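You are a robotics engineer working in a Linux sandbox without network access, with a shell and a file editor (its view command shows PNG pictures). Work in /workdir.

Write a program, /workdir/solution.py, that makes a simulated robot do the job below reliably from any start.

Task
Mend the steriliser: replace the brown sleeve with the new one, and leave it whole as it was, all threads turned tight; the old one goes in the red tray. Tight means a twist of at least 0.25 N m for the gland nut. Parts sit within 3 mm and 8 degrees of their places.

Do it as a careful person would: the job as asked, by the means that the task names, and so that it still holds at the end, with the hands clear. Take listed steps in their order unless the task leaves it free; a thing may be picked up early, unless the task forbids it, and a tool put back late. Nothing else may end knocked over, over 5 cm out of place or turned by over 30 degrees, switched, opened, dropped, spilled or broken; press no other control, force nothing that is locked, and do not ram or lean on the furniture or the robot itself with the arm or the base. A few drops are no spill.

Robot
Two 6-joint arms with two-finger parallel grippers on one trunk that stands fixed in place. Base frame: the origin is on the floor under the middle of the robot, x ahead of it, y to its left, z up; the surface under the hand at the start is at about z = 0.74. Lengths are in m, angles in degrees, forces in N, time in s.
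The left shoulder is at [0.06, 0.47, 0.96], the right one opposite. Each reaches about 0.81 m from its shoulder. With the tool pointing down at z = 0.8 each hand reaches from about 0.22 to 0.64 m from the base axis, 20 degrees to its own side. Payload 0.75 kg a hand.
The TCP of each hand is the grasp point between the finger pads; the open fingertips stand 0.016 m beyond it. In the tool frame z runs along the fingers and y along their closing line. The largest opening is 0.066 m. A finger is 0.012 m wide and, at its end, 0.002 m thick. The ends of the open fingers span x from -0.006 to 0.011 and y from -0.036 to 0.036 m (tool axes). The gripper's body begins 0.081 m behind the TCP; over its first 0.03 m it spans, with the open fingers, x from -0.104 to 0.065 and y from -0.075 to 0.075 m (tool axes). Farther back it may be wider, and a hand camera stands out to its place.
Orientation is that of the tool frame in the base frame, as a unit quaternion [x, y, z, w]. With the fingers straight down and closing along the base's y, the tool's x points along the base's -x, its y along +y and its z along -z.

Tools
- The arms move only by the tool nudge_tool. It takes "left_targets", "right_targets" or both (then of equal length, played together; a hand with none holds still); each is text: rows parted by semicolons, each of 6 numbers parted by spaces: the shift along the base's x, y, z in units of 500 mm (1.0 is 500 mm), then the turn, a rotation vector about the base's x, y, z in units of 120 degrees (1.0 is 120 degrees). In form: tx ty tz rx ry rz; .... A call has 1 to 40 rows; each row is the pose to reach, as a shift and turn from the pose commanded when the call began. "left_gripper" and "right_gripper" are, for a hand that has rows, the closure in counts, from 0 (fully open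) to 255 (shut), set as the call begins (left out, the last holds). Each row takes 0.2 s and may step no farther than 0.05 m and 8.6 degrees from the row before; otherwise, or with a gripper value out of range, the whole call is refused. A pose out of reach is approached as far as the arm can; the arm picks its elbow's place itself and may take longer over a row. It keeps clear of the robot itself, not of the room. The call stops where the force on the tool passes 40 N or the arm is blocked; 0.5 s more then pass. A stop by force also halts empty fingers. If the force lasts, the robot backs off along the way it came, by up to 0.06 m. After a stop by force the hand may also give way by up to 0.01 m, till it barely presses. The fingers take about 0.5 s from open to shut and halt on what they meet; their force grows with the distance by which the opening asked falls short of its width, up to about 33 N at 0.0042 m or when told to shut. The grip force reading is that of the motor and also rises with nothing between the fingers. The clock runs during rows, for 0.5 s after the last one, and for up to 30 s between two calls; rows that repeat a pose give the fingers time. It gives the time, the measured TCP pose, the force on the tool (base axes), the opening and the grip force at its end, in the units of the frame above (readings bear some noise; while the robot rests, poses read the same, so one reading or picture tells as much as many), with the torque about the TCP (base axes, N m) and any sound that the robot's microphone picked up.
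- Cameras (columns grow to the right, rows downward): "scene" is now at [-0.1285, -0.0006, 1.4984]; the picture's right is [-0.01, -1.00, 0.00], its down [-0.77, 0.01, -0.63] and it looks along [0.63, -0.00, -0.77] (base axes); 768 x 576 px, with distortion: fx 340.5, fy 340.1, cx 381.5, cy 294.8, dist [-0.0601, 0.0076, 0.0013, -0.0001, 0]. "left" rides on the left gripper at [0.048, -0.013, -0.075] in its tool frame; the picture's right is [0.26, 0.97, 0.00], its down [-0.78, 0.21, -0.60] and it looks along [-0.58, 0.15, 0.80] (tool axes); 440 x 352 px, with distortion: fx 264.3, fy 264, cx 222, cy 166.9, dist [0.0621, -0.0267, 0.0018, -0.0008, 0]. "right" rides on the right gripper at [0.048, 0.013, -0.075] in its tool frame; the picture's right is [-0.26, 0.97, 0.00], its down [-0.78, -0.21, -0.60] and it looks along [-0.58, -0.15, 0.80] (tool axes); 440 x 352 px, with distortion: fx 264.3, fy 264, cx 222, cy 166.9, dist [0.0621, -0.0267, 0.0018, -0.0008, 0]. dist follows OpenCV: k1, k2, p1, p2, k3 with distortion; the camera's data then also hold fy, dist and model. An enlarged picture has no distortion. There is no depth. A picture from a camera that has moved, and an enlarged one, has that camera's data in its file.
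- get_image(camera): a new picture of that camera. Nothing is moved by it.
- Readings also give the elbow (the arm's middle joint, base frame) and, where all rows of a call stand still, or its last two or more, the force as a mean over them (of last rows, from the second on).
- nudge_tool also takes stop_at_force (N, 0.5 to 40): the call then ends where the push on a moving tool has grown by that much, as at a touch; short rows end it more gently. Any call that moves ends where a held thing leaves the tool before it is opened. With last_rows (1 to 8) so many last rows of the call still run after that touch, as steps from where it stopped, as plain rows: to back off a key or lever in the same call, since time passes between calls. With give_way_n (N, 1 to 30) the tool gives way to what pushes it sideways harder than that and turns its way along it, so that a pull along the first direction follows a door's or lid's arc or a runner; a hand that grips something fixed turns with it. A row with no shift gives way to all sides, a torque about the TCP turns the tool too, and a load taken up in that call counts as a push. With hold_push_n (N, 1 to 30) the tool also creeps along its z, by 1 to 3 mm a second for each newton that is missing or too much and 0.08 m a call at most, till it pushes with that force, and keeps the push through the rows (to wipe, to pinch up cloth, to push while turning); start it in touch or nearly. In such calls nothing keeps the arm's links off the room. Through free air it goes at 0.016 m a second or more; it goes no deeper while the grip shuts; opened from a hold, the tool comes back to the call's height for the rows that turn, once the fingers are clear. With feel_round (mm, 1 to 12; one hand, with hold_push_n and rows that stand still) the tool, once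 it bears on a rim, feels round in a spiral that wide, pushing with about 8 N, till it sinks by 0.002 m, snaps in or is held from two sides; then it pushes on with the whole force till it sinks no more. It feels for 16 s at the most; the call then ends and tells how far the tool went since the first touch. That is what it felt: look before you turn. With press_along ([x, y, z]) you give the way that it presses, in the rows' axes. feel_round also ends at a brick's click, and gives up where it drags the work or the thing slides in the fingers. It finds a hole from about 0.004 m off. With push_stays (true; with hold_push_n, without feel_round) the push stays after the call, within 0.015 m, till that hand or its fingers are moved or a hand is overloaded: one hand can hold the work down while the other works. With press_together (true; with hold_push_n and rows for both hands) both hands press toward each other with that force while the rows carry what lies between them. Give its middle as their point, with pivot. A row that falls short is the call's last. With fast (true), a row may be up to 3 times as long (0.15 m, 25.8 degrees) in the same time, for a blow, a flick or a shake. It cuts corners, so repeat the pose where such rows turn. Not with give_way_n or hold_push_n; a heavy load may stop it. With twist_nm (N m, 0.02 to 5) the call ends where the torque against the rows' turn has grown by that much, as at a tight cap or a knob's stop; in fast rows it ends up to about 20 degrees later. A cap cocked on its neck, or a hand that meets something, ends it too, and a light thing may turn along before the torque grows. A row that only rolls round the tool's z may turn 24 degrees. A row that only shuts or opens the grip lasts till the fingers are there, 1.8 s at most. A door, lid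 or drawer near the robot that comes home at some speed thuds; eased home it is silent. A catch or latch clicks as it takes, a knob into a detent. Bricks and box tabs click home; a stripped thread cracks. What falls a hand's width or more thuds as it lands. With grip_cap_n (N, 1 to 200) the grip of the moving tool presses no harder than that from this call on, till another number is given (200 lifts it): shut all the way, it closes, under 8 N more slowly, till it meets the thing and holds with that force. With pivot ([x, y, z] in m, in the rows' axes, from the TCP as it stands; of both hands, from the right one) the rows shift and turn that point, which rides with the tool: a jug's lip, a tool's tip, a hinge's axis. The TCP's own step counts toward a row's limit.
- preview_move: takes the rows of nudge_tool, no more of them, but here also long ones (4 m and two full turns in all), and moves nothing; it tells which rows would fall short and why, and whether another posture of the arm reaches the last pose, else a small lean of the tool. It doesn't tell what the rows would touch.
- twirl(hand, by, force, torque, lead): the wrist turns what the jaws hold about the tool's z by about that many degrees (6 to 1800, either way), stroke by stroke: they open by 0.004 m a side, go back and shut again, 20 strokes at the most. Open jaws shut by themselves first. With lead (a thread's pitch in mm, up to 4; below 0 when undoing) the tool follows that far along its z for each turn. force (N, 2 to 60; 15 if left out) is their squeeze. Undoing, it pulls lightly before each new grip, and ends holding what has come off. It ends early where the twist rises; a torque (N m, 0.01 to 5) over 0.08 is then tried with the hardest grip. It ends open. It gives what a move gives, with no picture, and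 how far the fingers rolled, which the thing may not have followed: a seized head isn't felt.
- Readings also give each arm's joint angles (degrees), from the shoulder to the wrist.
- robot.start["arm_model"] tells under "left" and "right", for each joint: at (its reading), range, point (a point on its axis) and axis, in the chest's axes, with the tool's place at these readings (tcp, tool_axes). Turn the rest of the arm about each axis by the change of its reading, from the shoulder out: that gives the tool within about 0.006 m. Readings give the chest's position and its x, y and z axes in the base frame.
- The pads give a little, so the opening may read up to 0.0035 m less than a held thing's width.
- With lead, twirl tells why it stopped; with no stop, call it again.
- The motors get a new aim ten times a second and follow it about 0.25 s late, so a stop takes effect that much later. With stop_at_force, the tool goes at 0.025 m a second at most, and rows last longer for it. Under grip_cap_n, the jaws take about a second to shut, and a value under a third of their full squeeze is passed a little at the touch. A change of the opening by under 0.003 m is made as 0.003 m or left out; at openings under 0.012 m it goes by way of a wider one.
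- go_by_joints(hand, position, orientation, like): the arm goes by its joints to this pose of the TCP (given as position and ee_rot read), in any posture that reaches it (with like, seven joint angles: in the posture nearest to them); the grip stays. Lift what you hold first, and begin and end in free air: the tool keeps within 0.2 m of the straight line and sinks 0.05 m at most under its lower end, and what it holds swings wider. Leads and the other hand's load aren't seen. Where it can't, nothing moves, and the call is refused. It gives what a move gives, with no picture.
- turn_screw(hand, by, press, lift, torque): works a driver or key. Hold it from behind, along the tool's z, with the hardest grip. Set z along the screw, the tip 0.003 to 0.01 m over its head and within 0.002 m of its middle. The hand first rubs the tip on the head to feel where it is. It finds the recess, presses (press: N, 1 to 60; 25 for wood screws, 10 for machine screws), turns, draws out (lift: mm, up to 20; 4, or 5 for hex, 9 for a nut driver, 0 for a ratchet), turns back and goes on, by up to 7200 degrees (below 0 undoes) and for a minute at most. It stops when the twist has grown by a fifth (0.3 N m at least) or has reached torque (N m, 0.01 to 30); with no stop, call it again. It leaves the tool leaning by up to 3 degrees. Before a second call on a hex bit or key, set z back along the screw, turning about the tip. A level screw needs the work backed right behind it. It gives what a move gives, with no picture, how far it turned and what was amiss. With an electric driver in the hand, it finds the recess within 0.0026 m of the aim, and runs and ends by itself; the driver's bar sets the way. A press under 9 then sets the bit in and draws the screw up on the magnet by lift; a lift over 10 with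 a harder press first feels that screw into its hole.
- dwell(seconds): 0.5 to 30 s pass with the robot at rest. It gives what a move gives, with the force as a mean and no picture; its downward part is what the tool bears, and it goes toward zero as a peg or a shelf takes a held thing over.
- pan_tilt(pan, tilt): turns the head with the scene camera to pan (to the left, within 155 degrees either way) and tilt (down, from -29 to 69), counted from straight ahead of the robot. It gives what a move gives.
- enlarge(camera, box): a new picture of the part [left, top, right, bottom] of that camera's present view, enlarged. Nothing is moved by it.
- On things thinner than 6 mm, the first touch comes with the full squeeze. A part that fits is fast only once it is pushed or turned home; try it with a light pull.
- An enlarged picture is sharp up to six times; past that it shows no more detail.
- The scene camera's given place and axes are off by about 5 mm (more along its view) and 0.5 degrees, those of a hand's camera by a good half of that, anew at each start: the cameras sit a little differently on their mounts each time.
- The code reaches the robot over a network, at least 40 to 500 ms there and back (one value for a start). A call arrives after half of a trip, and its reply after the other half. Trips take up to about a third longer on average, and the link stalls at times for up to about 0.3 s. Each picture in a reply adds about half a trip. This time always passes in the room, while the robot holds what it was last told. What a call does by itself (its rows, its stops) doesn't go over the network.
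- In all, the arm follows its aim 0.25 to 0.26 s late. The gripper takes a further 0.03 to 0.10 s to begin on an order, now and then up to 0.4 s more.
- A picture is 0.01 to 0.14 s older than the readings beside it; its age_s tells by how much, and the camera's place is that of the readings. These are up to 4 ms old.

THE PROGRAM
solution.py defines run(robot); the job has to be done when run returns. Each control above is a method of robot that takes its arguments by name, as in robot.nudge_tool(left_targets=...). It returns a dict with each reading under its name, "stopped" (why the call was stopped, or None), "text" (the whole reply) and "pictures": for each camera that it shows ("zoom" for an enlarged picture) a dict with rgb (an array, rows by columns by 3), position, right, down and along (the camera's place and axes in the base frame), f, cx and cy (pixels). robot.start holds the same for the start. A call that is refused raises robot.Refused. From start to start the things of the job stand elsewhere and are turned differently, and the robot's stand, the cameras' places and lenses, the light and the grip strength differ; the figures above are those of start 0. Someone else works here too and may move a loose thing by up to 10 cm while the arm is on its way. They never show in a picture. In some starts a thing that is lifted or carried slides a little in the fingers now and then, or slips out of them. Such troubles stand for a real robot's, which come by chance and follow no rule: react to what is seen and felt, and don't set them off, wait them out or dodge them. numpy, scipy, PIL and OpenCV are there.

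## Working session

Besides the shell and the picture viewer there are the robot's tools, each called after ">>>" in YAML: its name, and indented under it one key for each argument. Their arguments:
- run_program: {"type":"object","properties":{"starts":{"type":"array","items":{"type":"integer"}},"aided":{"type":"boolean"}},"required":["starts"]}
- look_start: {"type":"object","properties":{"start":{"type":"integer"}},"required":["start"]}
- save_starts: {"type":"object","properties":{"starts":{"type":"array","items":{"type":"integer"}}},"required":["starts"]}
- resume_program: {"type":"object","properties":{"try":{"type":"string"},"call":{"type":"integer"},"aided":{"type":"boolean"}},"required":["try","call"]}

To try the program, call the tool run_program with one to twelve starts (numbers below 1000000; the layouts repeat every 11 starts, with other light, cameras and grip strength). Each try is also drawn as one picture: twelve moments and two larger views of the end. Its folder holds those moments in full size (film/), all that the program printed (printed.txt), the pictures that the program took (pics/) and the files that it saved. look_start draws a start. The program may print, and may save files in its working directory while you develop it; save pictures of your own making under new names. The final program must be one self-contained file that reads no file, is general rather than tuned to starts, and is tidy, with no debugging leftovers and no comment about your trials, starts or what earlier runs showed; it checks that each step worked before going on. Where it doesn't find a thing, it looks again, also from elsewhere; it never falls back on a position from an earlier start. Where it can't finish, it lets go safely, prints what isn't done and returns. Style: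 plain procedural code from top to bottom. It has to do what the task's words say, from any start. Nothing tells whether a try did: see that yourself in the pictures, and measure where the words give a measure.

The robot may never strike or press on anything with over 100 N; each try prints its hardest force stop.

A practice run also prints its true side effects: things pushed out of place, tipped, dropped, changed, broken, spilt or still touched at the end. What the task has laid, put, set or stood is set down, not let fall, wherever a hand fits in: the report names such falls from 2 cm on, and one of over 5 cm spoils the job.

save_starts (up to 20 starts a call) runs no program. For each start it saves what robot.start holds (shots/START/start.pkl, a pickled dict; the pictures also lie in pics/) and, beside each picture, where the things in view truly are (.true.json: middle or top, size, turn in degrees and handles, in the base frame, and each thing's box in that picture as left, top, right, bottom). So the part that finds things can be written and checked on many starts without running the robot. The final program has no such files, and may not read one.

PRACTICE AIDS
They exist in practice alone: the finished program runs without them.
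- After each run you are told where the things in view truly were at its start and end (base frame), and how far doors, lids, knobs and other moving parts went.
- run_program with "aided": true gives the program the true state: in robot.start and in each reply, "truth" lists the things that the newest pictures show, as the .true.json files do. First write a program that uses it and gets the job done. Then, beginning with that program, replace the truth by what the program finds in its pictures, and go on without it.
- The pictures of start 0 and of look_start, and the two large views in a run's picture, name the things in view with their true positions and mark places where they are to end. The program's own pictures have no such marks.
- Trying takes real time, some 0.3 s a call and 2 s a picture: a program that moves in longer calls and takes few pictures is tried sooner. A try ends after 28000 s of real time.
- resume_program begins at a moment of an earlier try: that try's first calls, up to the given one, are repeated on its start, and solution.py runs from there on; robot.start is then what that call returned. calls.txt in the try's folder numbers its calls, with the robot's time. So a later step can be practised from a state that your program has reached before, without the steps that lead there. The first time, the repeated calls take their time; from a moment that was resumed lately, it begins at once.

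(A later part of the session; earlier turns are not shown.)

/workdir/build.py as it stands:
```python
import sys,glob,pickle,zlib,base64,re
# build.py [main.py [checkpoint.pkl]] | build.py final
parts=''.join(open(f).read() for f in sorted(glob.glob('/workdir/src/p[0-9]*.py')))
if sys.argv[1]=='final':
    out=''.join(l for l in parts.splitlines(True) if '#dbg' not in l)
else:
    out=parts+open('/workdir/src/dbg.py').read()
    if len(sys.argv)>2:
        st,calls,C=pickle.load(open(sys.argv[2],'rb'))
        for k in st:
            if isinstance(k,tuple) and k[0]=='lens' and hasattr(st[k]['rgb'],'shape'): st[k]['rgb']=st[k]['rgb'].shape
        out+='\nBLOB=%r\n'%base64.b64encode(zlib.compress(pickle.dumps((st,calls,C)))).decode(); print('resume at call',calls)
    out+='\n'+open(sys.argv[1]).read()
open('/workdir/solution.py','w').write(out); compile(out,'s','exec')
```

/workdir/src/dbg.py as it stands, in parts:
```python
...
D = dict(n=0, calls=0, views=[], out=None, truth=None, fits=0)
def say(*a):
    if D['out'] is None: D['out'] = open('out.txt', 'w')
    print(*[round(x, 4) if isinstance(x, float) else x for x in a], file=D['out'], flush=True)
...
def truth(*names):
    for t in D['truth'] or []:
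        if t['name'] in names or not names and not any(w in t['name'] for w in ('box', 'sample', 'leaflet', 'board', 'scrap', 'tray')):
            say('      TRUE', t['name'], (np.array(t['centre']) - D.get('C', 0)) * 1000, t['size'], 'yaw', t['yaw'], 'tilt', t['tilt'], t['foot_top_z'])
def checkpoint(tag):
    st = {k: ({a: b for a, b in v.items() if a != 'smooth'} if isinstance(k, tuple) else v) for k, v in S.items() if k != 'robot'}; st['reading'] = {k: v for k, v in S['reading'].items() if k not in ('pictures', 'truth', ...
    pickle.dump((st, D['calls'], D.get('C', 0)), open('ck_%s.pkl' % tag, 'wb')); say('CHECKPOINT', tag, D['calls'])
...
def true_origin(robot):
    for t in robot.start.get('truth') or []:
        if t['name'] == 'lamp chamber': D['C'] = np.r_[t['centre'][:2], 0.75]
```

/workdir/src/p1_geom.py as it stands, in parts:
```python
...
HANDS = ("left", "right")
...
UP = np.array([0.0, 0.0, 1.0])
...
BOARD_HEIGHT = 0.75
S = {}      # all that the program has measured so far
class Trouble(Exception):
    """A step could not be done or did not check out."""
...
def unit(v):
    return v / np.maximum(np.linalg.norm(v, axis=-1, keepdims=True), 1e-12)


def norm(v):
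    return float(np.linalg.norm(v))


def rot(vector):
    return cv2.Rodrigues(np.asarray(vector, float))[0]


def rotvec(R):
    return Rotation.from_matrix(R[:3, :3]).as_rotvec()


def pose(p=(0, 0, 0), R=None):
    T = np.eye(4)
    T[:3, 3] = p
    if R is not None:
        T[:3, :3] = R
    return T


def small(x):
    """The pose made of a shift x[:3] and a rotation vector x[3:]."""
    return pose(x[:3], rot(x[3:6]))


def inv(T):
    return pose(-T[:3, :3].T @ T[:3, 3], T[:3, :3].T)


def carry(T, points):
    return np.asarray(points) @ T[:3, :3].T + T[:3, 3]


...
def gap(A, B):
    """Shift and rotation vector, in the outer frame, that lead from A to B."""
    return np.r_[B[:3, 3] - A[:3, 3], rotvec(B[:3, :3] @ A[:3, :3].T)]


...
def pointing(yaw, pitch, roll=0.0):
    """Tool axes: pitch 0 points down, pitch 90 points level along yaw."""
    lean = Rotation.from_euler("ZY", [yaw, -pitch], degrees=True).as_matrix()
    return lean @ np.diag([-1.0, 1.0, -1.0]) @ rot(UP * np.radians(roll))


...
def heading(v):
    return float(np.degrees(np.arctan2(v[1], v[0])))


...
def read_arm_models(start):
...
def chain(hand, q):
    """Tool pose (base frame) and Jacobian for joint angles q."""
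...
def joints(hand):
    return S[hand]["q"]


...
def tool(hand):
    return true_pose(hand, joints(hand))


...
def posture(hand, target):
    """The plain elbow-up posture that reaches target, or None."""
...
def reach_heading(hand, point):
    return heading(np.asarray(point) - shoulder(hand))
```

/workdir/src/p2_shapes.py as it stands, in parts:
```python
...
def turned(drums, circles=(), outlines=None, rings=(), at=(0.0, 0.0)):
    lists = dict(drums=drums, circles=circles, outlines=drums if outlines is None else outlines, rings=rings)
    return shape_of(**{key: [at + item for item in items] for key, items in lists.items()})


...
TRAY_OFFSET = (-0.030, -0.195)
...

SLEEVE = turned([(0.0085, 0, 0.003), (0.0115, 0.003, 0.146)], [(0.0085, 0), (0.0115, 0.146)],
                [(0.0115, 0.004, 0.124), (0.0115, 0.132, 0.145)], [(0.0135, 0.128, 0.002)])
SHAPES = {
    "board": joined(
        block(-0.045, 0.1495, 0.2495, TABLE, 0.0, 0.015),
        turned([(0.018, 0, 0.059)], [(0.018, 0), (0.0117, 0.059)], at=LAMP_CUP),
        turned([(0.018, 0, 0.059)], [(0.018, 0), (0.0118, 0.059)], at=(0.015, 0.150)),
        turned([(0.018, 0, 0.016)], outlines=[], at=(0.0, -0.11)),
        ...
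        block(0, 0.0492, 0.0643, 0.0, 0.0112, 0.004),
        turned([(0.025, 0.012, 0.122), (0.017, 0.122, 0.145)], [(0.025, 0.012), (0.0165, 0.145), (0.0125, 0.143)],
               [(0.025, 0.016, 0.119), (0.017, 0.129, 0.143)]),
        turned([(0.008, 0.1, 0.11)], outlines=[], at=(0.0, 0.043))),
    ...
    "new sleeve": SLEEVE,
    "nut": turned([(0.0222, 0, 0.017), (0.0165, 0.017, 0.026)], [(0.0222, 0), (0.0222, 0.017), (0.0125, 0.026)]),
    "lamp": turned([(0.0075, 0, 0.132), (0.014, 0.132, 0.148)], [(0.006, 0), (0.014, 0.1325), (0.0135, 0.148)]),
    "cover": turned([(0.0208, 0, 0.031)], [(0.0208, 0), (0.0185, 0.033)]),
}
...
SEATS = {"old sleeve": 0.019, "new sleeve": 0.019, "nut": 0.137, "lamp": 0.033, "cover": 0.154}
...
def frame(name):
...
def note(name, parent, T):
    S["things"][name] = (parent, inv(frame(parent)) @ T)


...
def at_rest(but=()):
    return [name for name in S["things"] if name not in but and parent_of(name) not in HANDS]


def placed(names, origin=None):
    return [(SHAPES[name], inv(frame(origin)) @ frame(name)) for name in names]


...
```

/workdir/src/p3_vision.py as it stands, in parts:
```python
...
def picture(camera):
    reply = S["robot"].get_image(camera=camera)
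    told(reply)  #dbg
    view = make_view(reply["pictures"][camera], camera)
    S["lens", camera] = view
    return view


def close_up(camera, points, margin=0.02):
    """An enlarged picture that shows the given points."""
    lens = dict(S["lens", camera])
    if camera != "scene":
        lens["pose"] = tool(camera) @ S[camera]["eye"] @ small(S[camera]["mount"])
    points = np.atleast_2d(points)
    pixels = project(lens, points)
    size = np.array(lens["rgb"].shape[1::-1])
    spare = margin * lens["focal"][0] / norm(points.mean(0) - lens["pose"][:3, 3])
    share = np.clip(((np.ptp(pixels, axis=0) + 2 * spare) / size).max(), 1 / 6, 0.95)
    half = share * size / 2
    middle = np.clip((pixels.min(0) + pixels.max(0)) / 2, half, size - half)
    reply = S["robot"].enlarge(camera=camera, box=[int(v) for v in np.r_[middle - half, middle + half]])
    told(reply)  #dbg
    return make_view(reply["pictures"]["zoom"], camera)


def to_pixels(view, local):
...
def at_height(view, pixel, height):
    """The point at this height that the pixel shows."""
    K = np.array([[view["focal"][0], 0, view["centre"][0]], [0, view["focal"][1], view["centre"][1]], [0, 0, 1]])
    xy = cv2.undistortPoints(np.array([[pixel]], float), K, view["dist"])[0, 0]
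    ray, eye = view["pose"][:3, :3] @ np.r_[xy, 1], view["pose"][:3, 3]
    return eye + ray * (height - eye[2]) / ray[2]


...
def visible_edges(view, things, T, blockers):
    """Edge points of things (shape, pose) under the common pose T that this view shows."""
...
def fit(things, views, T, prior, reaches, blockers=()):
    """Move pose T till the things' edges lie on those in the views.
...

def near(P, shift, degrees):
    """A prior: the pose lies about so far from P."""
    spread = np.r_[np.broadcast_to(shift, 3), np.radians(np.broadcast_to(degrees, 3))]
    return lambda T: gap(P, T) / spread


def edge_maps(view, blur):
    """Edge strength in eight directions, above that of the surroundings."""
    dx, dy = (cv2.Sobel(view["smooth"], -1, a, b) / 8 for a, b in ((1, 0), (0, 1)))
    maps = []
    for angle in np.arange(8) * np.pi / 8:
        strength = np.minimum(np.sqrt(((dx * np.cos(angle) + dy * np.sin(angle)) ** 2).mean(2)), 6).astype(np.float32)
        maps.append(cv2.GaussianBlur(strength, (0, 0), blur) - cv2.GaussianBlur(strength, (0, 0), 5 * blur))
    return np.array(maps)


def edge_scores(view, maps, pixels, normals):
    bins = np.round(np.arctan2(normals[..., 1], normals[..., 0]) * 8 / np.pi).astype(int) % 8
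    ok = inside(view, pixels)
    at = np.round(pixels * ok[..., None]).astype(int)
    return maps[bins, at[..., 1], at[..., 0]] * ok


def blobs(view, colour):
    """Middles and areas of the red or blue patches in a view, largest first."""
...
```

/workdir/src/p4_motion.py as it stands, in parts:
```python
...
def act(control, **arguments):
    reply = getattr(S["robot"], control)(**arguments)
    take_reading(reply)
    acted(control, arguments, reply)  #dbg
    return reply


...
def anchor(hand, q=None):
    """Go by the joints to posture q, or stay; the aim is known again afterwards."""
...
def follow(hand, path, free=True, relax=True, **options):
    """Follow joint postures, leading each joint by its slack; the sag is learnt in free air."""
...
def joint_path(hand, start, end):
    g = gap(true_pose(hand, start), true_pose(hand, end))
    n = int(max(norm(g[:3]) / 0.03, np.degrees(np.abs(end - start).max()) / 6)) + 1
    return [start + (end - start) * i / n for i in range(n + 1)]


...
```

View /workdir/pics/m.png

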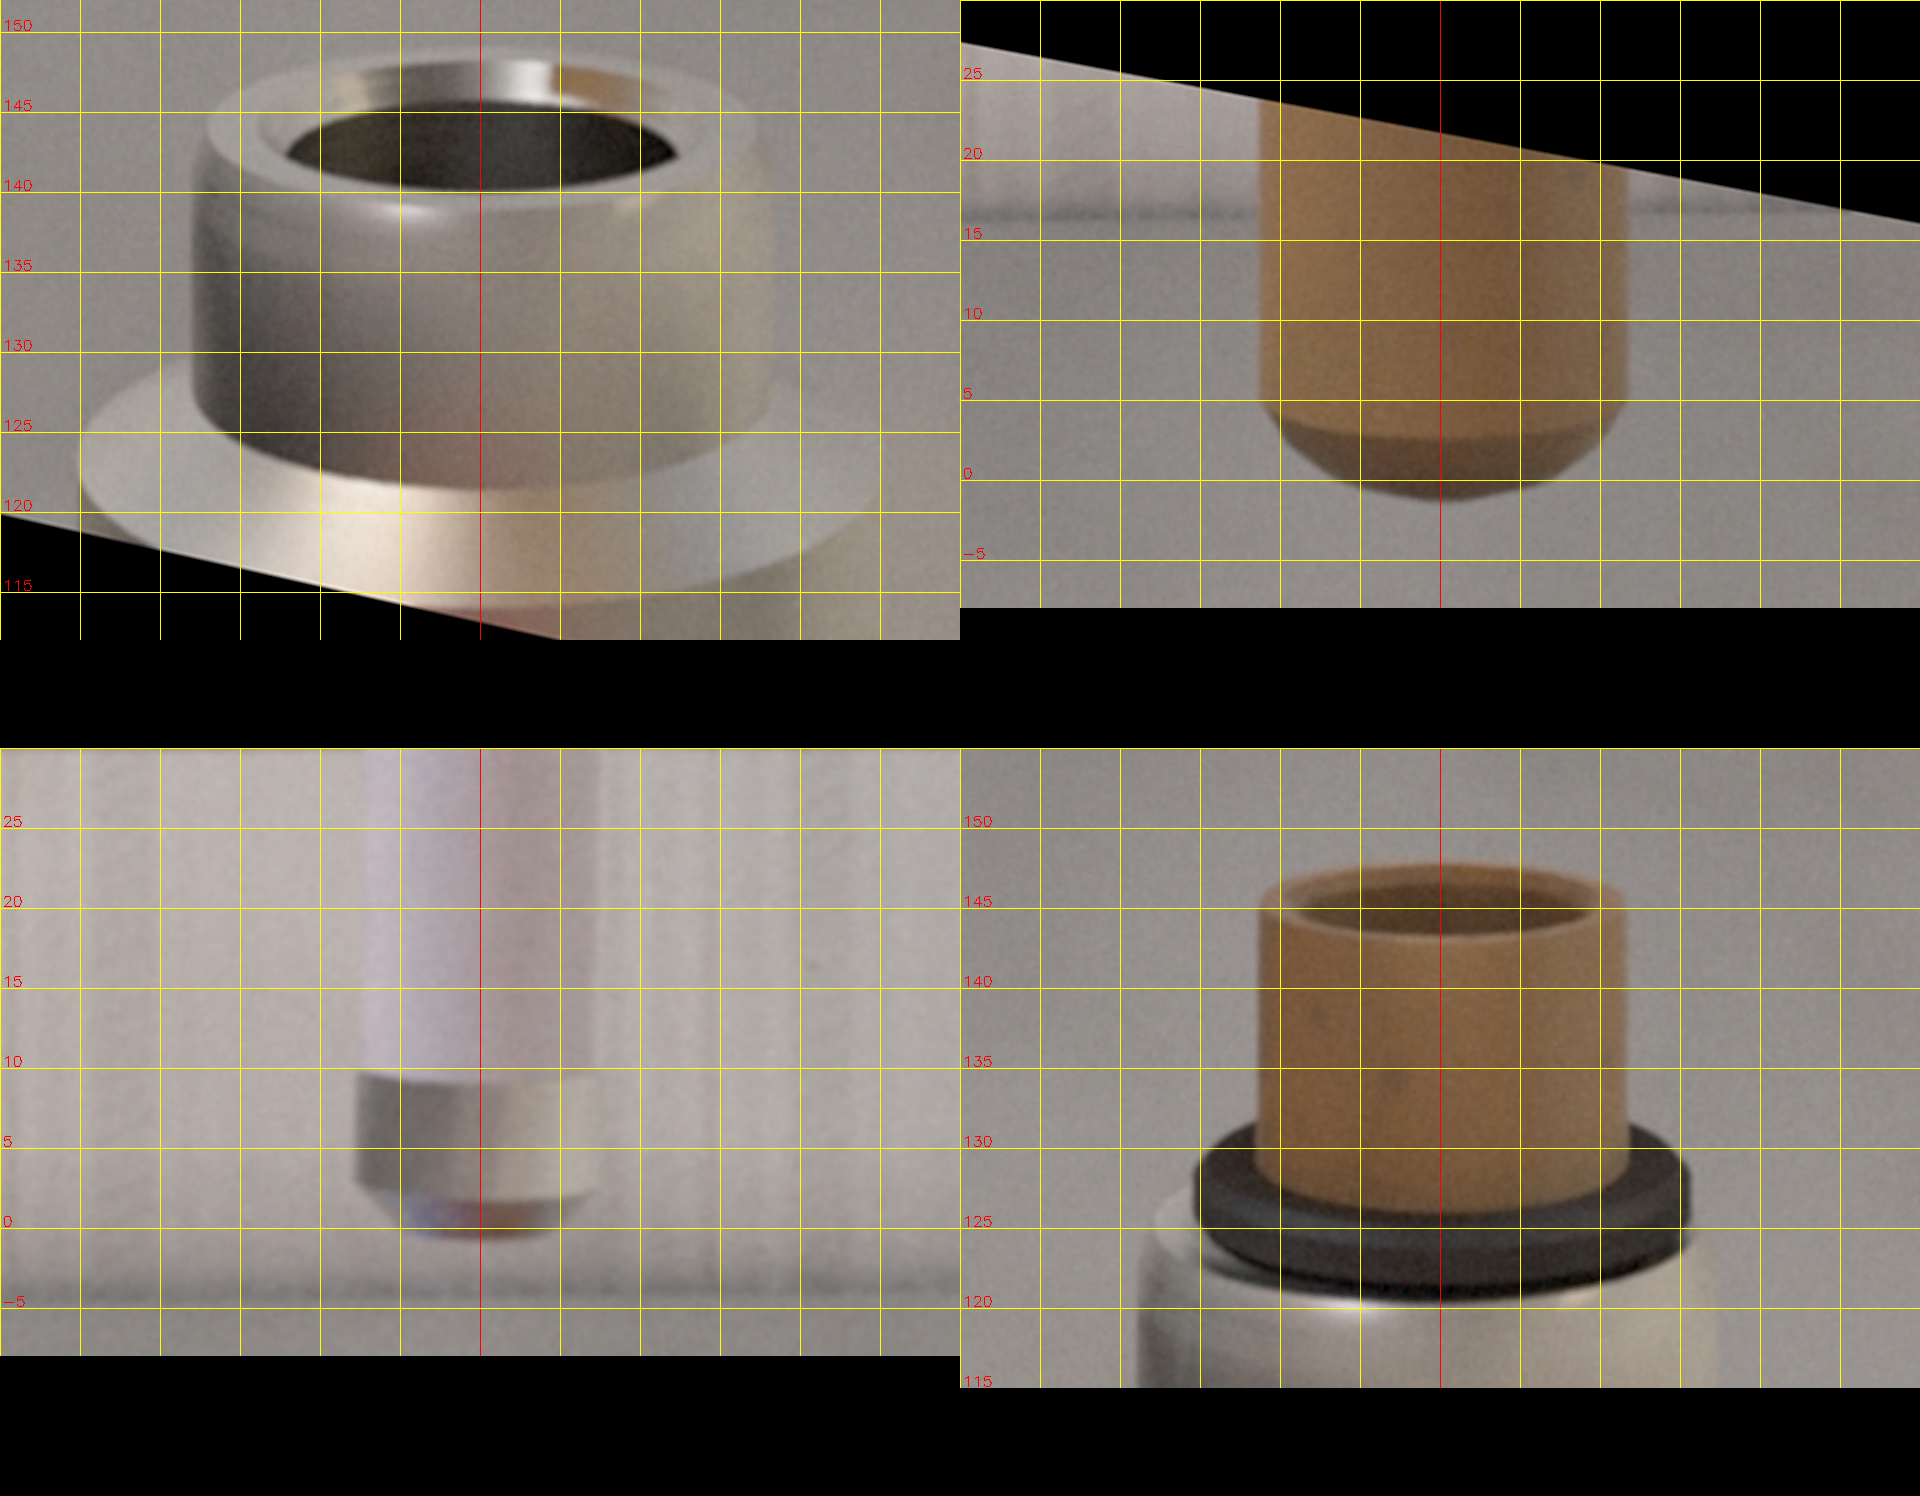

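```bash
cd /workdir && python3 - <<'EOF'
s=open('src/p2_shapes.py').read()
s=s.replace('''SLEEVE = turned([(0.0085, 0, 0.003), (0.0115, 0.003, 0.146)], [(0.0085, 0), (0.0115, 0.146)],
                [(0.0115, 0.004, 0.124), (0.0115, 0.132, 0.145)], [(0.0135, 0.128, 0.002)])''','''SLEEVE = turned([(0.0065, 0, 0.005), (0.0115, 0.005, 0.146)], [(0.0065, 0), (0.0115, 0.005), (0.0115, 0.146)],
                [(0.0115, 0.006, 0.124), (0.0115, 0.132, 0.145)], [(0.0135, 0.128, 0.0022)])''')
s=s.replace('''        turned([(0.025, 0.012, 0.122), (0.017, 0.122, 0.145)], [(0.025, 0.012), (0.0165, 0.145), (0.0125, 0.143)],
               [(0.025, 0.016, 0.119), (0.017, 0.129, 0.143)]),''','''        turned([(0.025, 0.012, 0.124), (0.018, 0.124, 0.143)],
               [(0.025, 0.012), (0.025, 0.124), (0.018, 0.128), (0.0172, 0.145), (0.014, 0.145), (0.0125, 0.143)],
               [(0.025, 0.016, 0.122), (0.018, 0.129, 0.143)]),''')
s=s.replace('''    "lamp": turned([(0.0075, 0, 0.132), (0.014, 0.132, 0.148)], [(0.006, 0), (0.014, 0.1325), (0.0135, 0.148)]),''','''    "lamp": turned([(0.0075, 0.003, 0.132), (0.014, 0.132, 0.148)],
                   [(0.0045, 0), (0.0075, 0.003), (0.0075, 0.010), (0.014, 0.1325), (0.0135, 0.148)]),''')
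s=s.replace('turned([(0.0222, 0, 0.017), (0.0165, 0.017, 0.026)], [(0.0222, 0), (0.0222, 0.017), (0.0125, 0.026)])','turned([(0.0226, 0, 0.017), (0.0167, 0.017, 0.025)], [(0.0226, 0), (0.0226, 0.017), (0.0128, 0.026)])')
s=s.replace('turned([(0.0208, 0, 0.031)], [(0.0208, 0), (0.0185, 0.033)])','turned([(0.021, 0, 0.031)], [(0.021, 0), (0.019, 0.033)])')
open('src/p2_shapes.py','w').write(s)
s=open('src/p3_vision.py').read()
a=s.index('def near('); b=s.index('def edge_maps')
s=s[:a]+'''def near(P, shift, degrees, about=None):
    """A prior: the pose lies about so far from P, counted in the frame about."""
    about = pose(P[:3, 3]) if about is None else about
    spread = np.r_[np.broadcast_to(shift, 3), np.radians(np.broadcast_to(degrees, 3))]
    before, after = inv(about), inv(P) @ about
    return lambda T: gap(np.eye(4), before @ T @ after) / spread


'''+s[b:]
s=s.replace('''    """An enlarged picture that shows the given points."""
    lens = dict(S["lens", camera])
    if camera != "scene":
        lens["pose"] = tool(camera) @ S[camera]["eye"] @ small(S[camera]["mount"])
''','''    """An enlarged picture that shows the given points."""
    lens = lens_now(camera)
''').replace('''def close_up(''','''def lens_now(camera):
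    """The camera's whole field of view from where it is now."""
    lens = dict(S["lens", camera], hands=[])
    if camera != "scene":
        lens["pose"] = tool(camera) @ lens["eye"] @ small(S[camera]["mount"])
    return lens


def close_up(''')
open('src/p3_vision.py','w').write(s)
EOF
cat > src/p5_survey.py <<'EOF'


# ----------------------------------------- finding the work, calibrating the arms

def fixtures():
    return placed(at_rest())


def rest_posture(hand):
    side = 1 if hand == "left" else -1
    return posture(hand, S["board"] @ pose((0.27, 0.44 * side, 1.10), pointing(0, 20)))


def find_board():
    """Find the steriliser by its blue nut beside the red tray, and set the board frame."""
    S["things"] = {"board": (None, np.eye(4)), "chamber": ("board", np.eye(4))}
    for name in ("old sleeve", "nut", "lamp", "cover"):
        S["things"][name] = ("chamber", pose(UP * SEATS[name]))
    for pan, down in ((0, 48), (25, 48), (-25, 48), (0, 62), (0, 34)):
        act("pan_tilt", pan=pan, tilt=down)
        view, found = picture("scene"), []
        for red, _ in blobs(view, "red")[:2]:
            tray = at_height(view, red, 0.012)
            for blue, _ in blobs(view, "blue")[:8]:
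                nut = at_height(view, blue, 0.145)
                nut = (nut + 0.014 * unit((nut - view["pose"][:3, 3]) * (1, 1, 0))) * (1, 1, 0)
                if abs(norm((tray - nut)[:2]) - norm(TRAY_OFFSET)) > 0.11:
                    continue
                for yaw in (heading(tray - nut) - heading(TRAY_OFFSET), 0.0):
                    guess = pose(nut, rot(UP * np.radians(yaw)))
                    note("tray", "board", pose(carry(inv(guess), tray) * (1, 1, 0)))
                    T, share = fit(fixtures(), [view], guess, near(guess, (0.01, 0.01, 0.002), (0.2, 0.2, 3)),
                                   (0.02, 0.012, 0.008, 0.005))
                    found.append((share, T, frame("tray")))
        if found and max(f[0] for f in found) > 0.4:
            _, T, tray = max(found, key=lambda f: f[0])
            note("tray", "board", tray)
            level = pose(T[:3, 3], rot(UP * rotvec(T)))
            S["head"] = inv(view["pose"]) @ level @ inv(T) @ view["pose"]
            S["board"] = inv(level) @ S["board"]
            return
    raise Trouble("the steriliser was not found")


def aim_head():
    """Turn the head to the board and learn the scene camera's true pose."""
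    middle = carry(inv(S["board"]), (0, 0, 0.12)) - S["lens", "scene"]["read"][:3, 3]
    act("pan_tilt", pan=heading(middle), tilt=float(np.degrees(np.arctan2(-middle[2], norm(middle[:2])))))
    picture("scene")
    views = [close_up("scene", [(-0.2, -0.26, 0), (-0.2, 0.26, 0), (0.12, 0, 0.19)]),
             close_up("scene", [(-0.1, 0.2, 0), (-0.06, -0.07, 0), (0, 0, 0.19)])]
    for reaches in ((0.012, 0.008, 0.004, 0.002), (0.002, 0.001)):
        T, share = fit(fixtures(), views, np.eye(4), near(np.eye(4), 0.01, 0.7), reaches)
        for view in views + [S["lens", "scene"]]:
            view["pose"] = inv(T) @ view["pose"]
        S["head"] = inv(S["board"] @ views[0]["read"]) @ views[0]["pose"]
        find_tray(views[0])
    say("head", share, frame("tray")[:3, 3] * 1000)  #dbg
    if share < 0.4:
        raise Trouble("the work board could not be measured")


def find_tray(view):
    for red, _ in blobs(view, "red")[:1]:
        middle, old = at_height(view, red, 0.012) * (1, 1, 0), frame("tray")
        guess = old if norm(middle - old[:3, 3]) < 0.015 else pose(middle, old[:3, :3])
        T, share = fit([(SHAPES["tray"], np.eye(4))], [view], guess, near(guess, (0.02, 0.02, 1e-4), (0.01, 0.01, 15)),
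                       (0.015, 0.008, 0.004, 0.002), placed(at_rest(["tray"])))
        if share > 0.4:
            note("tray", "board", T)
            return True
    return False


def search_turn(view, span):
    """Turn a hand camera's pose till the board's edges best meet the picture's."""
    points, _, normals, _ = visible_edges(view, fixtures(), np.eye(4), [])
    every = max(len(points) // 300, 1)
    local, normals = carry(inv(view["pose"]), points[::every]), normals[::every]
    maps = edge_maps(view, 1.8)
    fine = np.radians(np.arange(-span, span + 0.1, 0.6))
    best = (-np.inf, None)
    for roll in np.radians(np.arange(-span, span + 0.1, 1.5)):
        turns = Rotation.from_rotvec([(a, b, roll) for a in fine for b in fine]).as_matrix()
        scores = edge_scores(view, maps, to_pixels(view, local @ turns), normals[None]).sum(1)
        best = max(best, (scores.max(), turns[scores.argmax()]), key=lambda b: b[0])
    view["pose"] = view["pose"] @ pose(R=best[1])


def camera_pose(hand, view, x):
    """Where the arm's errors x put the camera of this view."""
    bare = inv(chain(hand, view["joints"])[0]) @ view["read"]
    return small(x[12:]) @ S["board"] @ chain(hand, view["joints"] + x[:6])[0] @ bare @ small(x[6:12])


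def sight(hand, view, span):
    """Learn from a hand camera's picture where the hand truly was."""
    arm = S[hand]
    view["pose"] = told_pose = camera_pose(hand, view, np.r_[arm["offsets"], arm["mount"], arm["stand"]])
    if span:
        search_turn(view, span)
    eye = view["pose"][:3, 3]
    T, view["share"] = fit(fixtures(), [view], np.eye(4), lambda P: (carry(inv(P), eye) - eye) / 0.008,
                           (0.012, 0.008, 0.005, 0.003, 0.002) if span else (0.005, 0.003, 0.002))
    view["pose"] = inv(T) @ view["pose"]
    say("sight", hand, view["id"], view["share"], gap(told_pose, view["pose"]) * ([1000] * 3 + [57.3] * 3))  #dbg


def calibrate(hand, views):
    """Fit the joints' zero errors, the camera's seat and the arm's stand to the sightings."""
    arm = S[hand]
    mark = np.array([0, 0, 0.1])
    spread = np.r_[np.radians([3, 2, 2, 5, 3, 2]), [0.003] * 3, np.radians([0.3] * 3),
                   [0.008, 0.008, 0.008], np.radians([0.15, 0.15, 0.5])]

    def residuals(x):
        errors = [camera_pose(hand, view, x) @ inv(view["pose"]) for view in views]
        return np.concatenate([x / spread] + [np.r_[(carry(E, mark) - mark) / 0.0007, rotvec(E) / np.radians(0.2)]
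                                              for E in errors])

    result = least_squares(residuals, np.r_[arm["offsets"], arm["mount"], arm["stand"]], loss="soft_l1",
                           f_scale=2, x_scale=0.01)
    arm["offsets"], arm["mount"], arm["stand"] = np.split(result.x, 3)
    say("cal", hand, np.degrees(arm["offsets"]), arm["mount"] * ([1000] * 3 + [57.3] * 3), arm["stand"] * ([1000] * 3 + [57.3] * 3), "miss", np.linalg.norm(result.fun[18:].reshape(-1, 6), axis=1))  #dbg
    return np.linalg.norm(result.fun[18:].reshape(-1, 6), axis=1)


def survey(hand):
    """Look at the board from several postures to calibrate the arm."""
    side = 1 if hand == "left" else -1
    yaw, views = reach_heading(hand, (0, 0, 0)), []
    for back, height, turn, pitch, roll in (
            (0.21, 0.32, 0, 10, 0), (0.22, 0.28, -30 * side, 25, 0), (0.16, 0.27, 0, 25, 0),
            (0.20, 0.28, 35 * side, 25, 0), (0.13, 0.27, 0, 0, 0), (0.09, 0.27, 0, 15, 70), (0.09, 0.27, 0, 15, -70),
            (0.08, 0.28, 0, 45, -160)):
        way = rot(UP * np.radians(yaw + turn))[:, 0]
        for extra in np.arange(0, 0.2, 0.02):
            place = UP * height - back * way - extra * rot(UP * np.radians(yaw))[:, 0]
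            q = posture(hand, pose(place, pointing(yaw + turn, pitch + 100 * extra, roll)))
            if q is not None and q[2] > np.radians(30) and q[4] > np.radians(20):
                follow(hand, joint_path(hand, joints(hand), q))
                known = [view for view in views if view["share"] > 0.45]
                views.append(picture(hand))
                sight(hand, views[-1], 4.5 if known else 9)
                if views[-1]["share"] > 0.45:
                    calibrate(hand, known + views[-1:])
                break
    follow(hand, joint_path(hand, joints(hand), rest_posture(hand)))
    for view in views:
        sight(hand, view, 0)
    known = [view for view in views if view["share"] > 0.45]
    if len(known) < 4 or np.median(calibrate(hand, known)) > 4:
        raise Trouble("the %s arm could not be calibrated" % hand)


def get_ready(robot):
    S.clear()
    S.update(robot=robot, things={}, head=np.eye(4), board=pose((0, 0, -BOARD_HEIGHT)))
    read_arm_models(robot.start)
    for hand in HANDS:
        anchor(hand)
        follow(hand, joint_path(hand, joints(hand), rest_posture(hand)))
    find_board()
    aim_head()
    for hand in HANDS:
        survey(hand)
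EOF
cat > dev/m20.py <<'EOF'
def run(robot):
    true_origin(robot); D['draw']=False
    get_ready(robot)
    close_up('scene',[(-.25,-.35,0),(-.25,.35,0),(.2,0,.15)])
    close_up('scene',[(-.22,-.1,0),(-.22,.33,0),(.2,0,.15)]); truth()
    checkpoint('ready')
EOF
python3 build.py dev/m20.py
```

```text
(no output)
```

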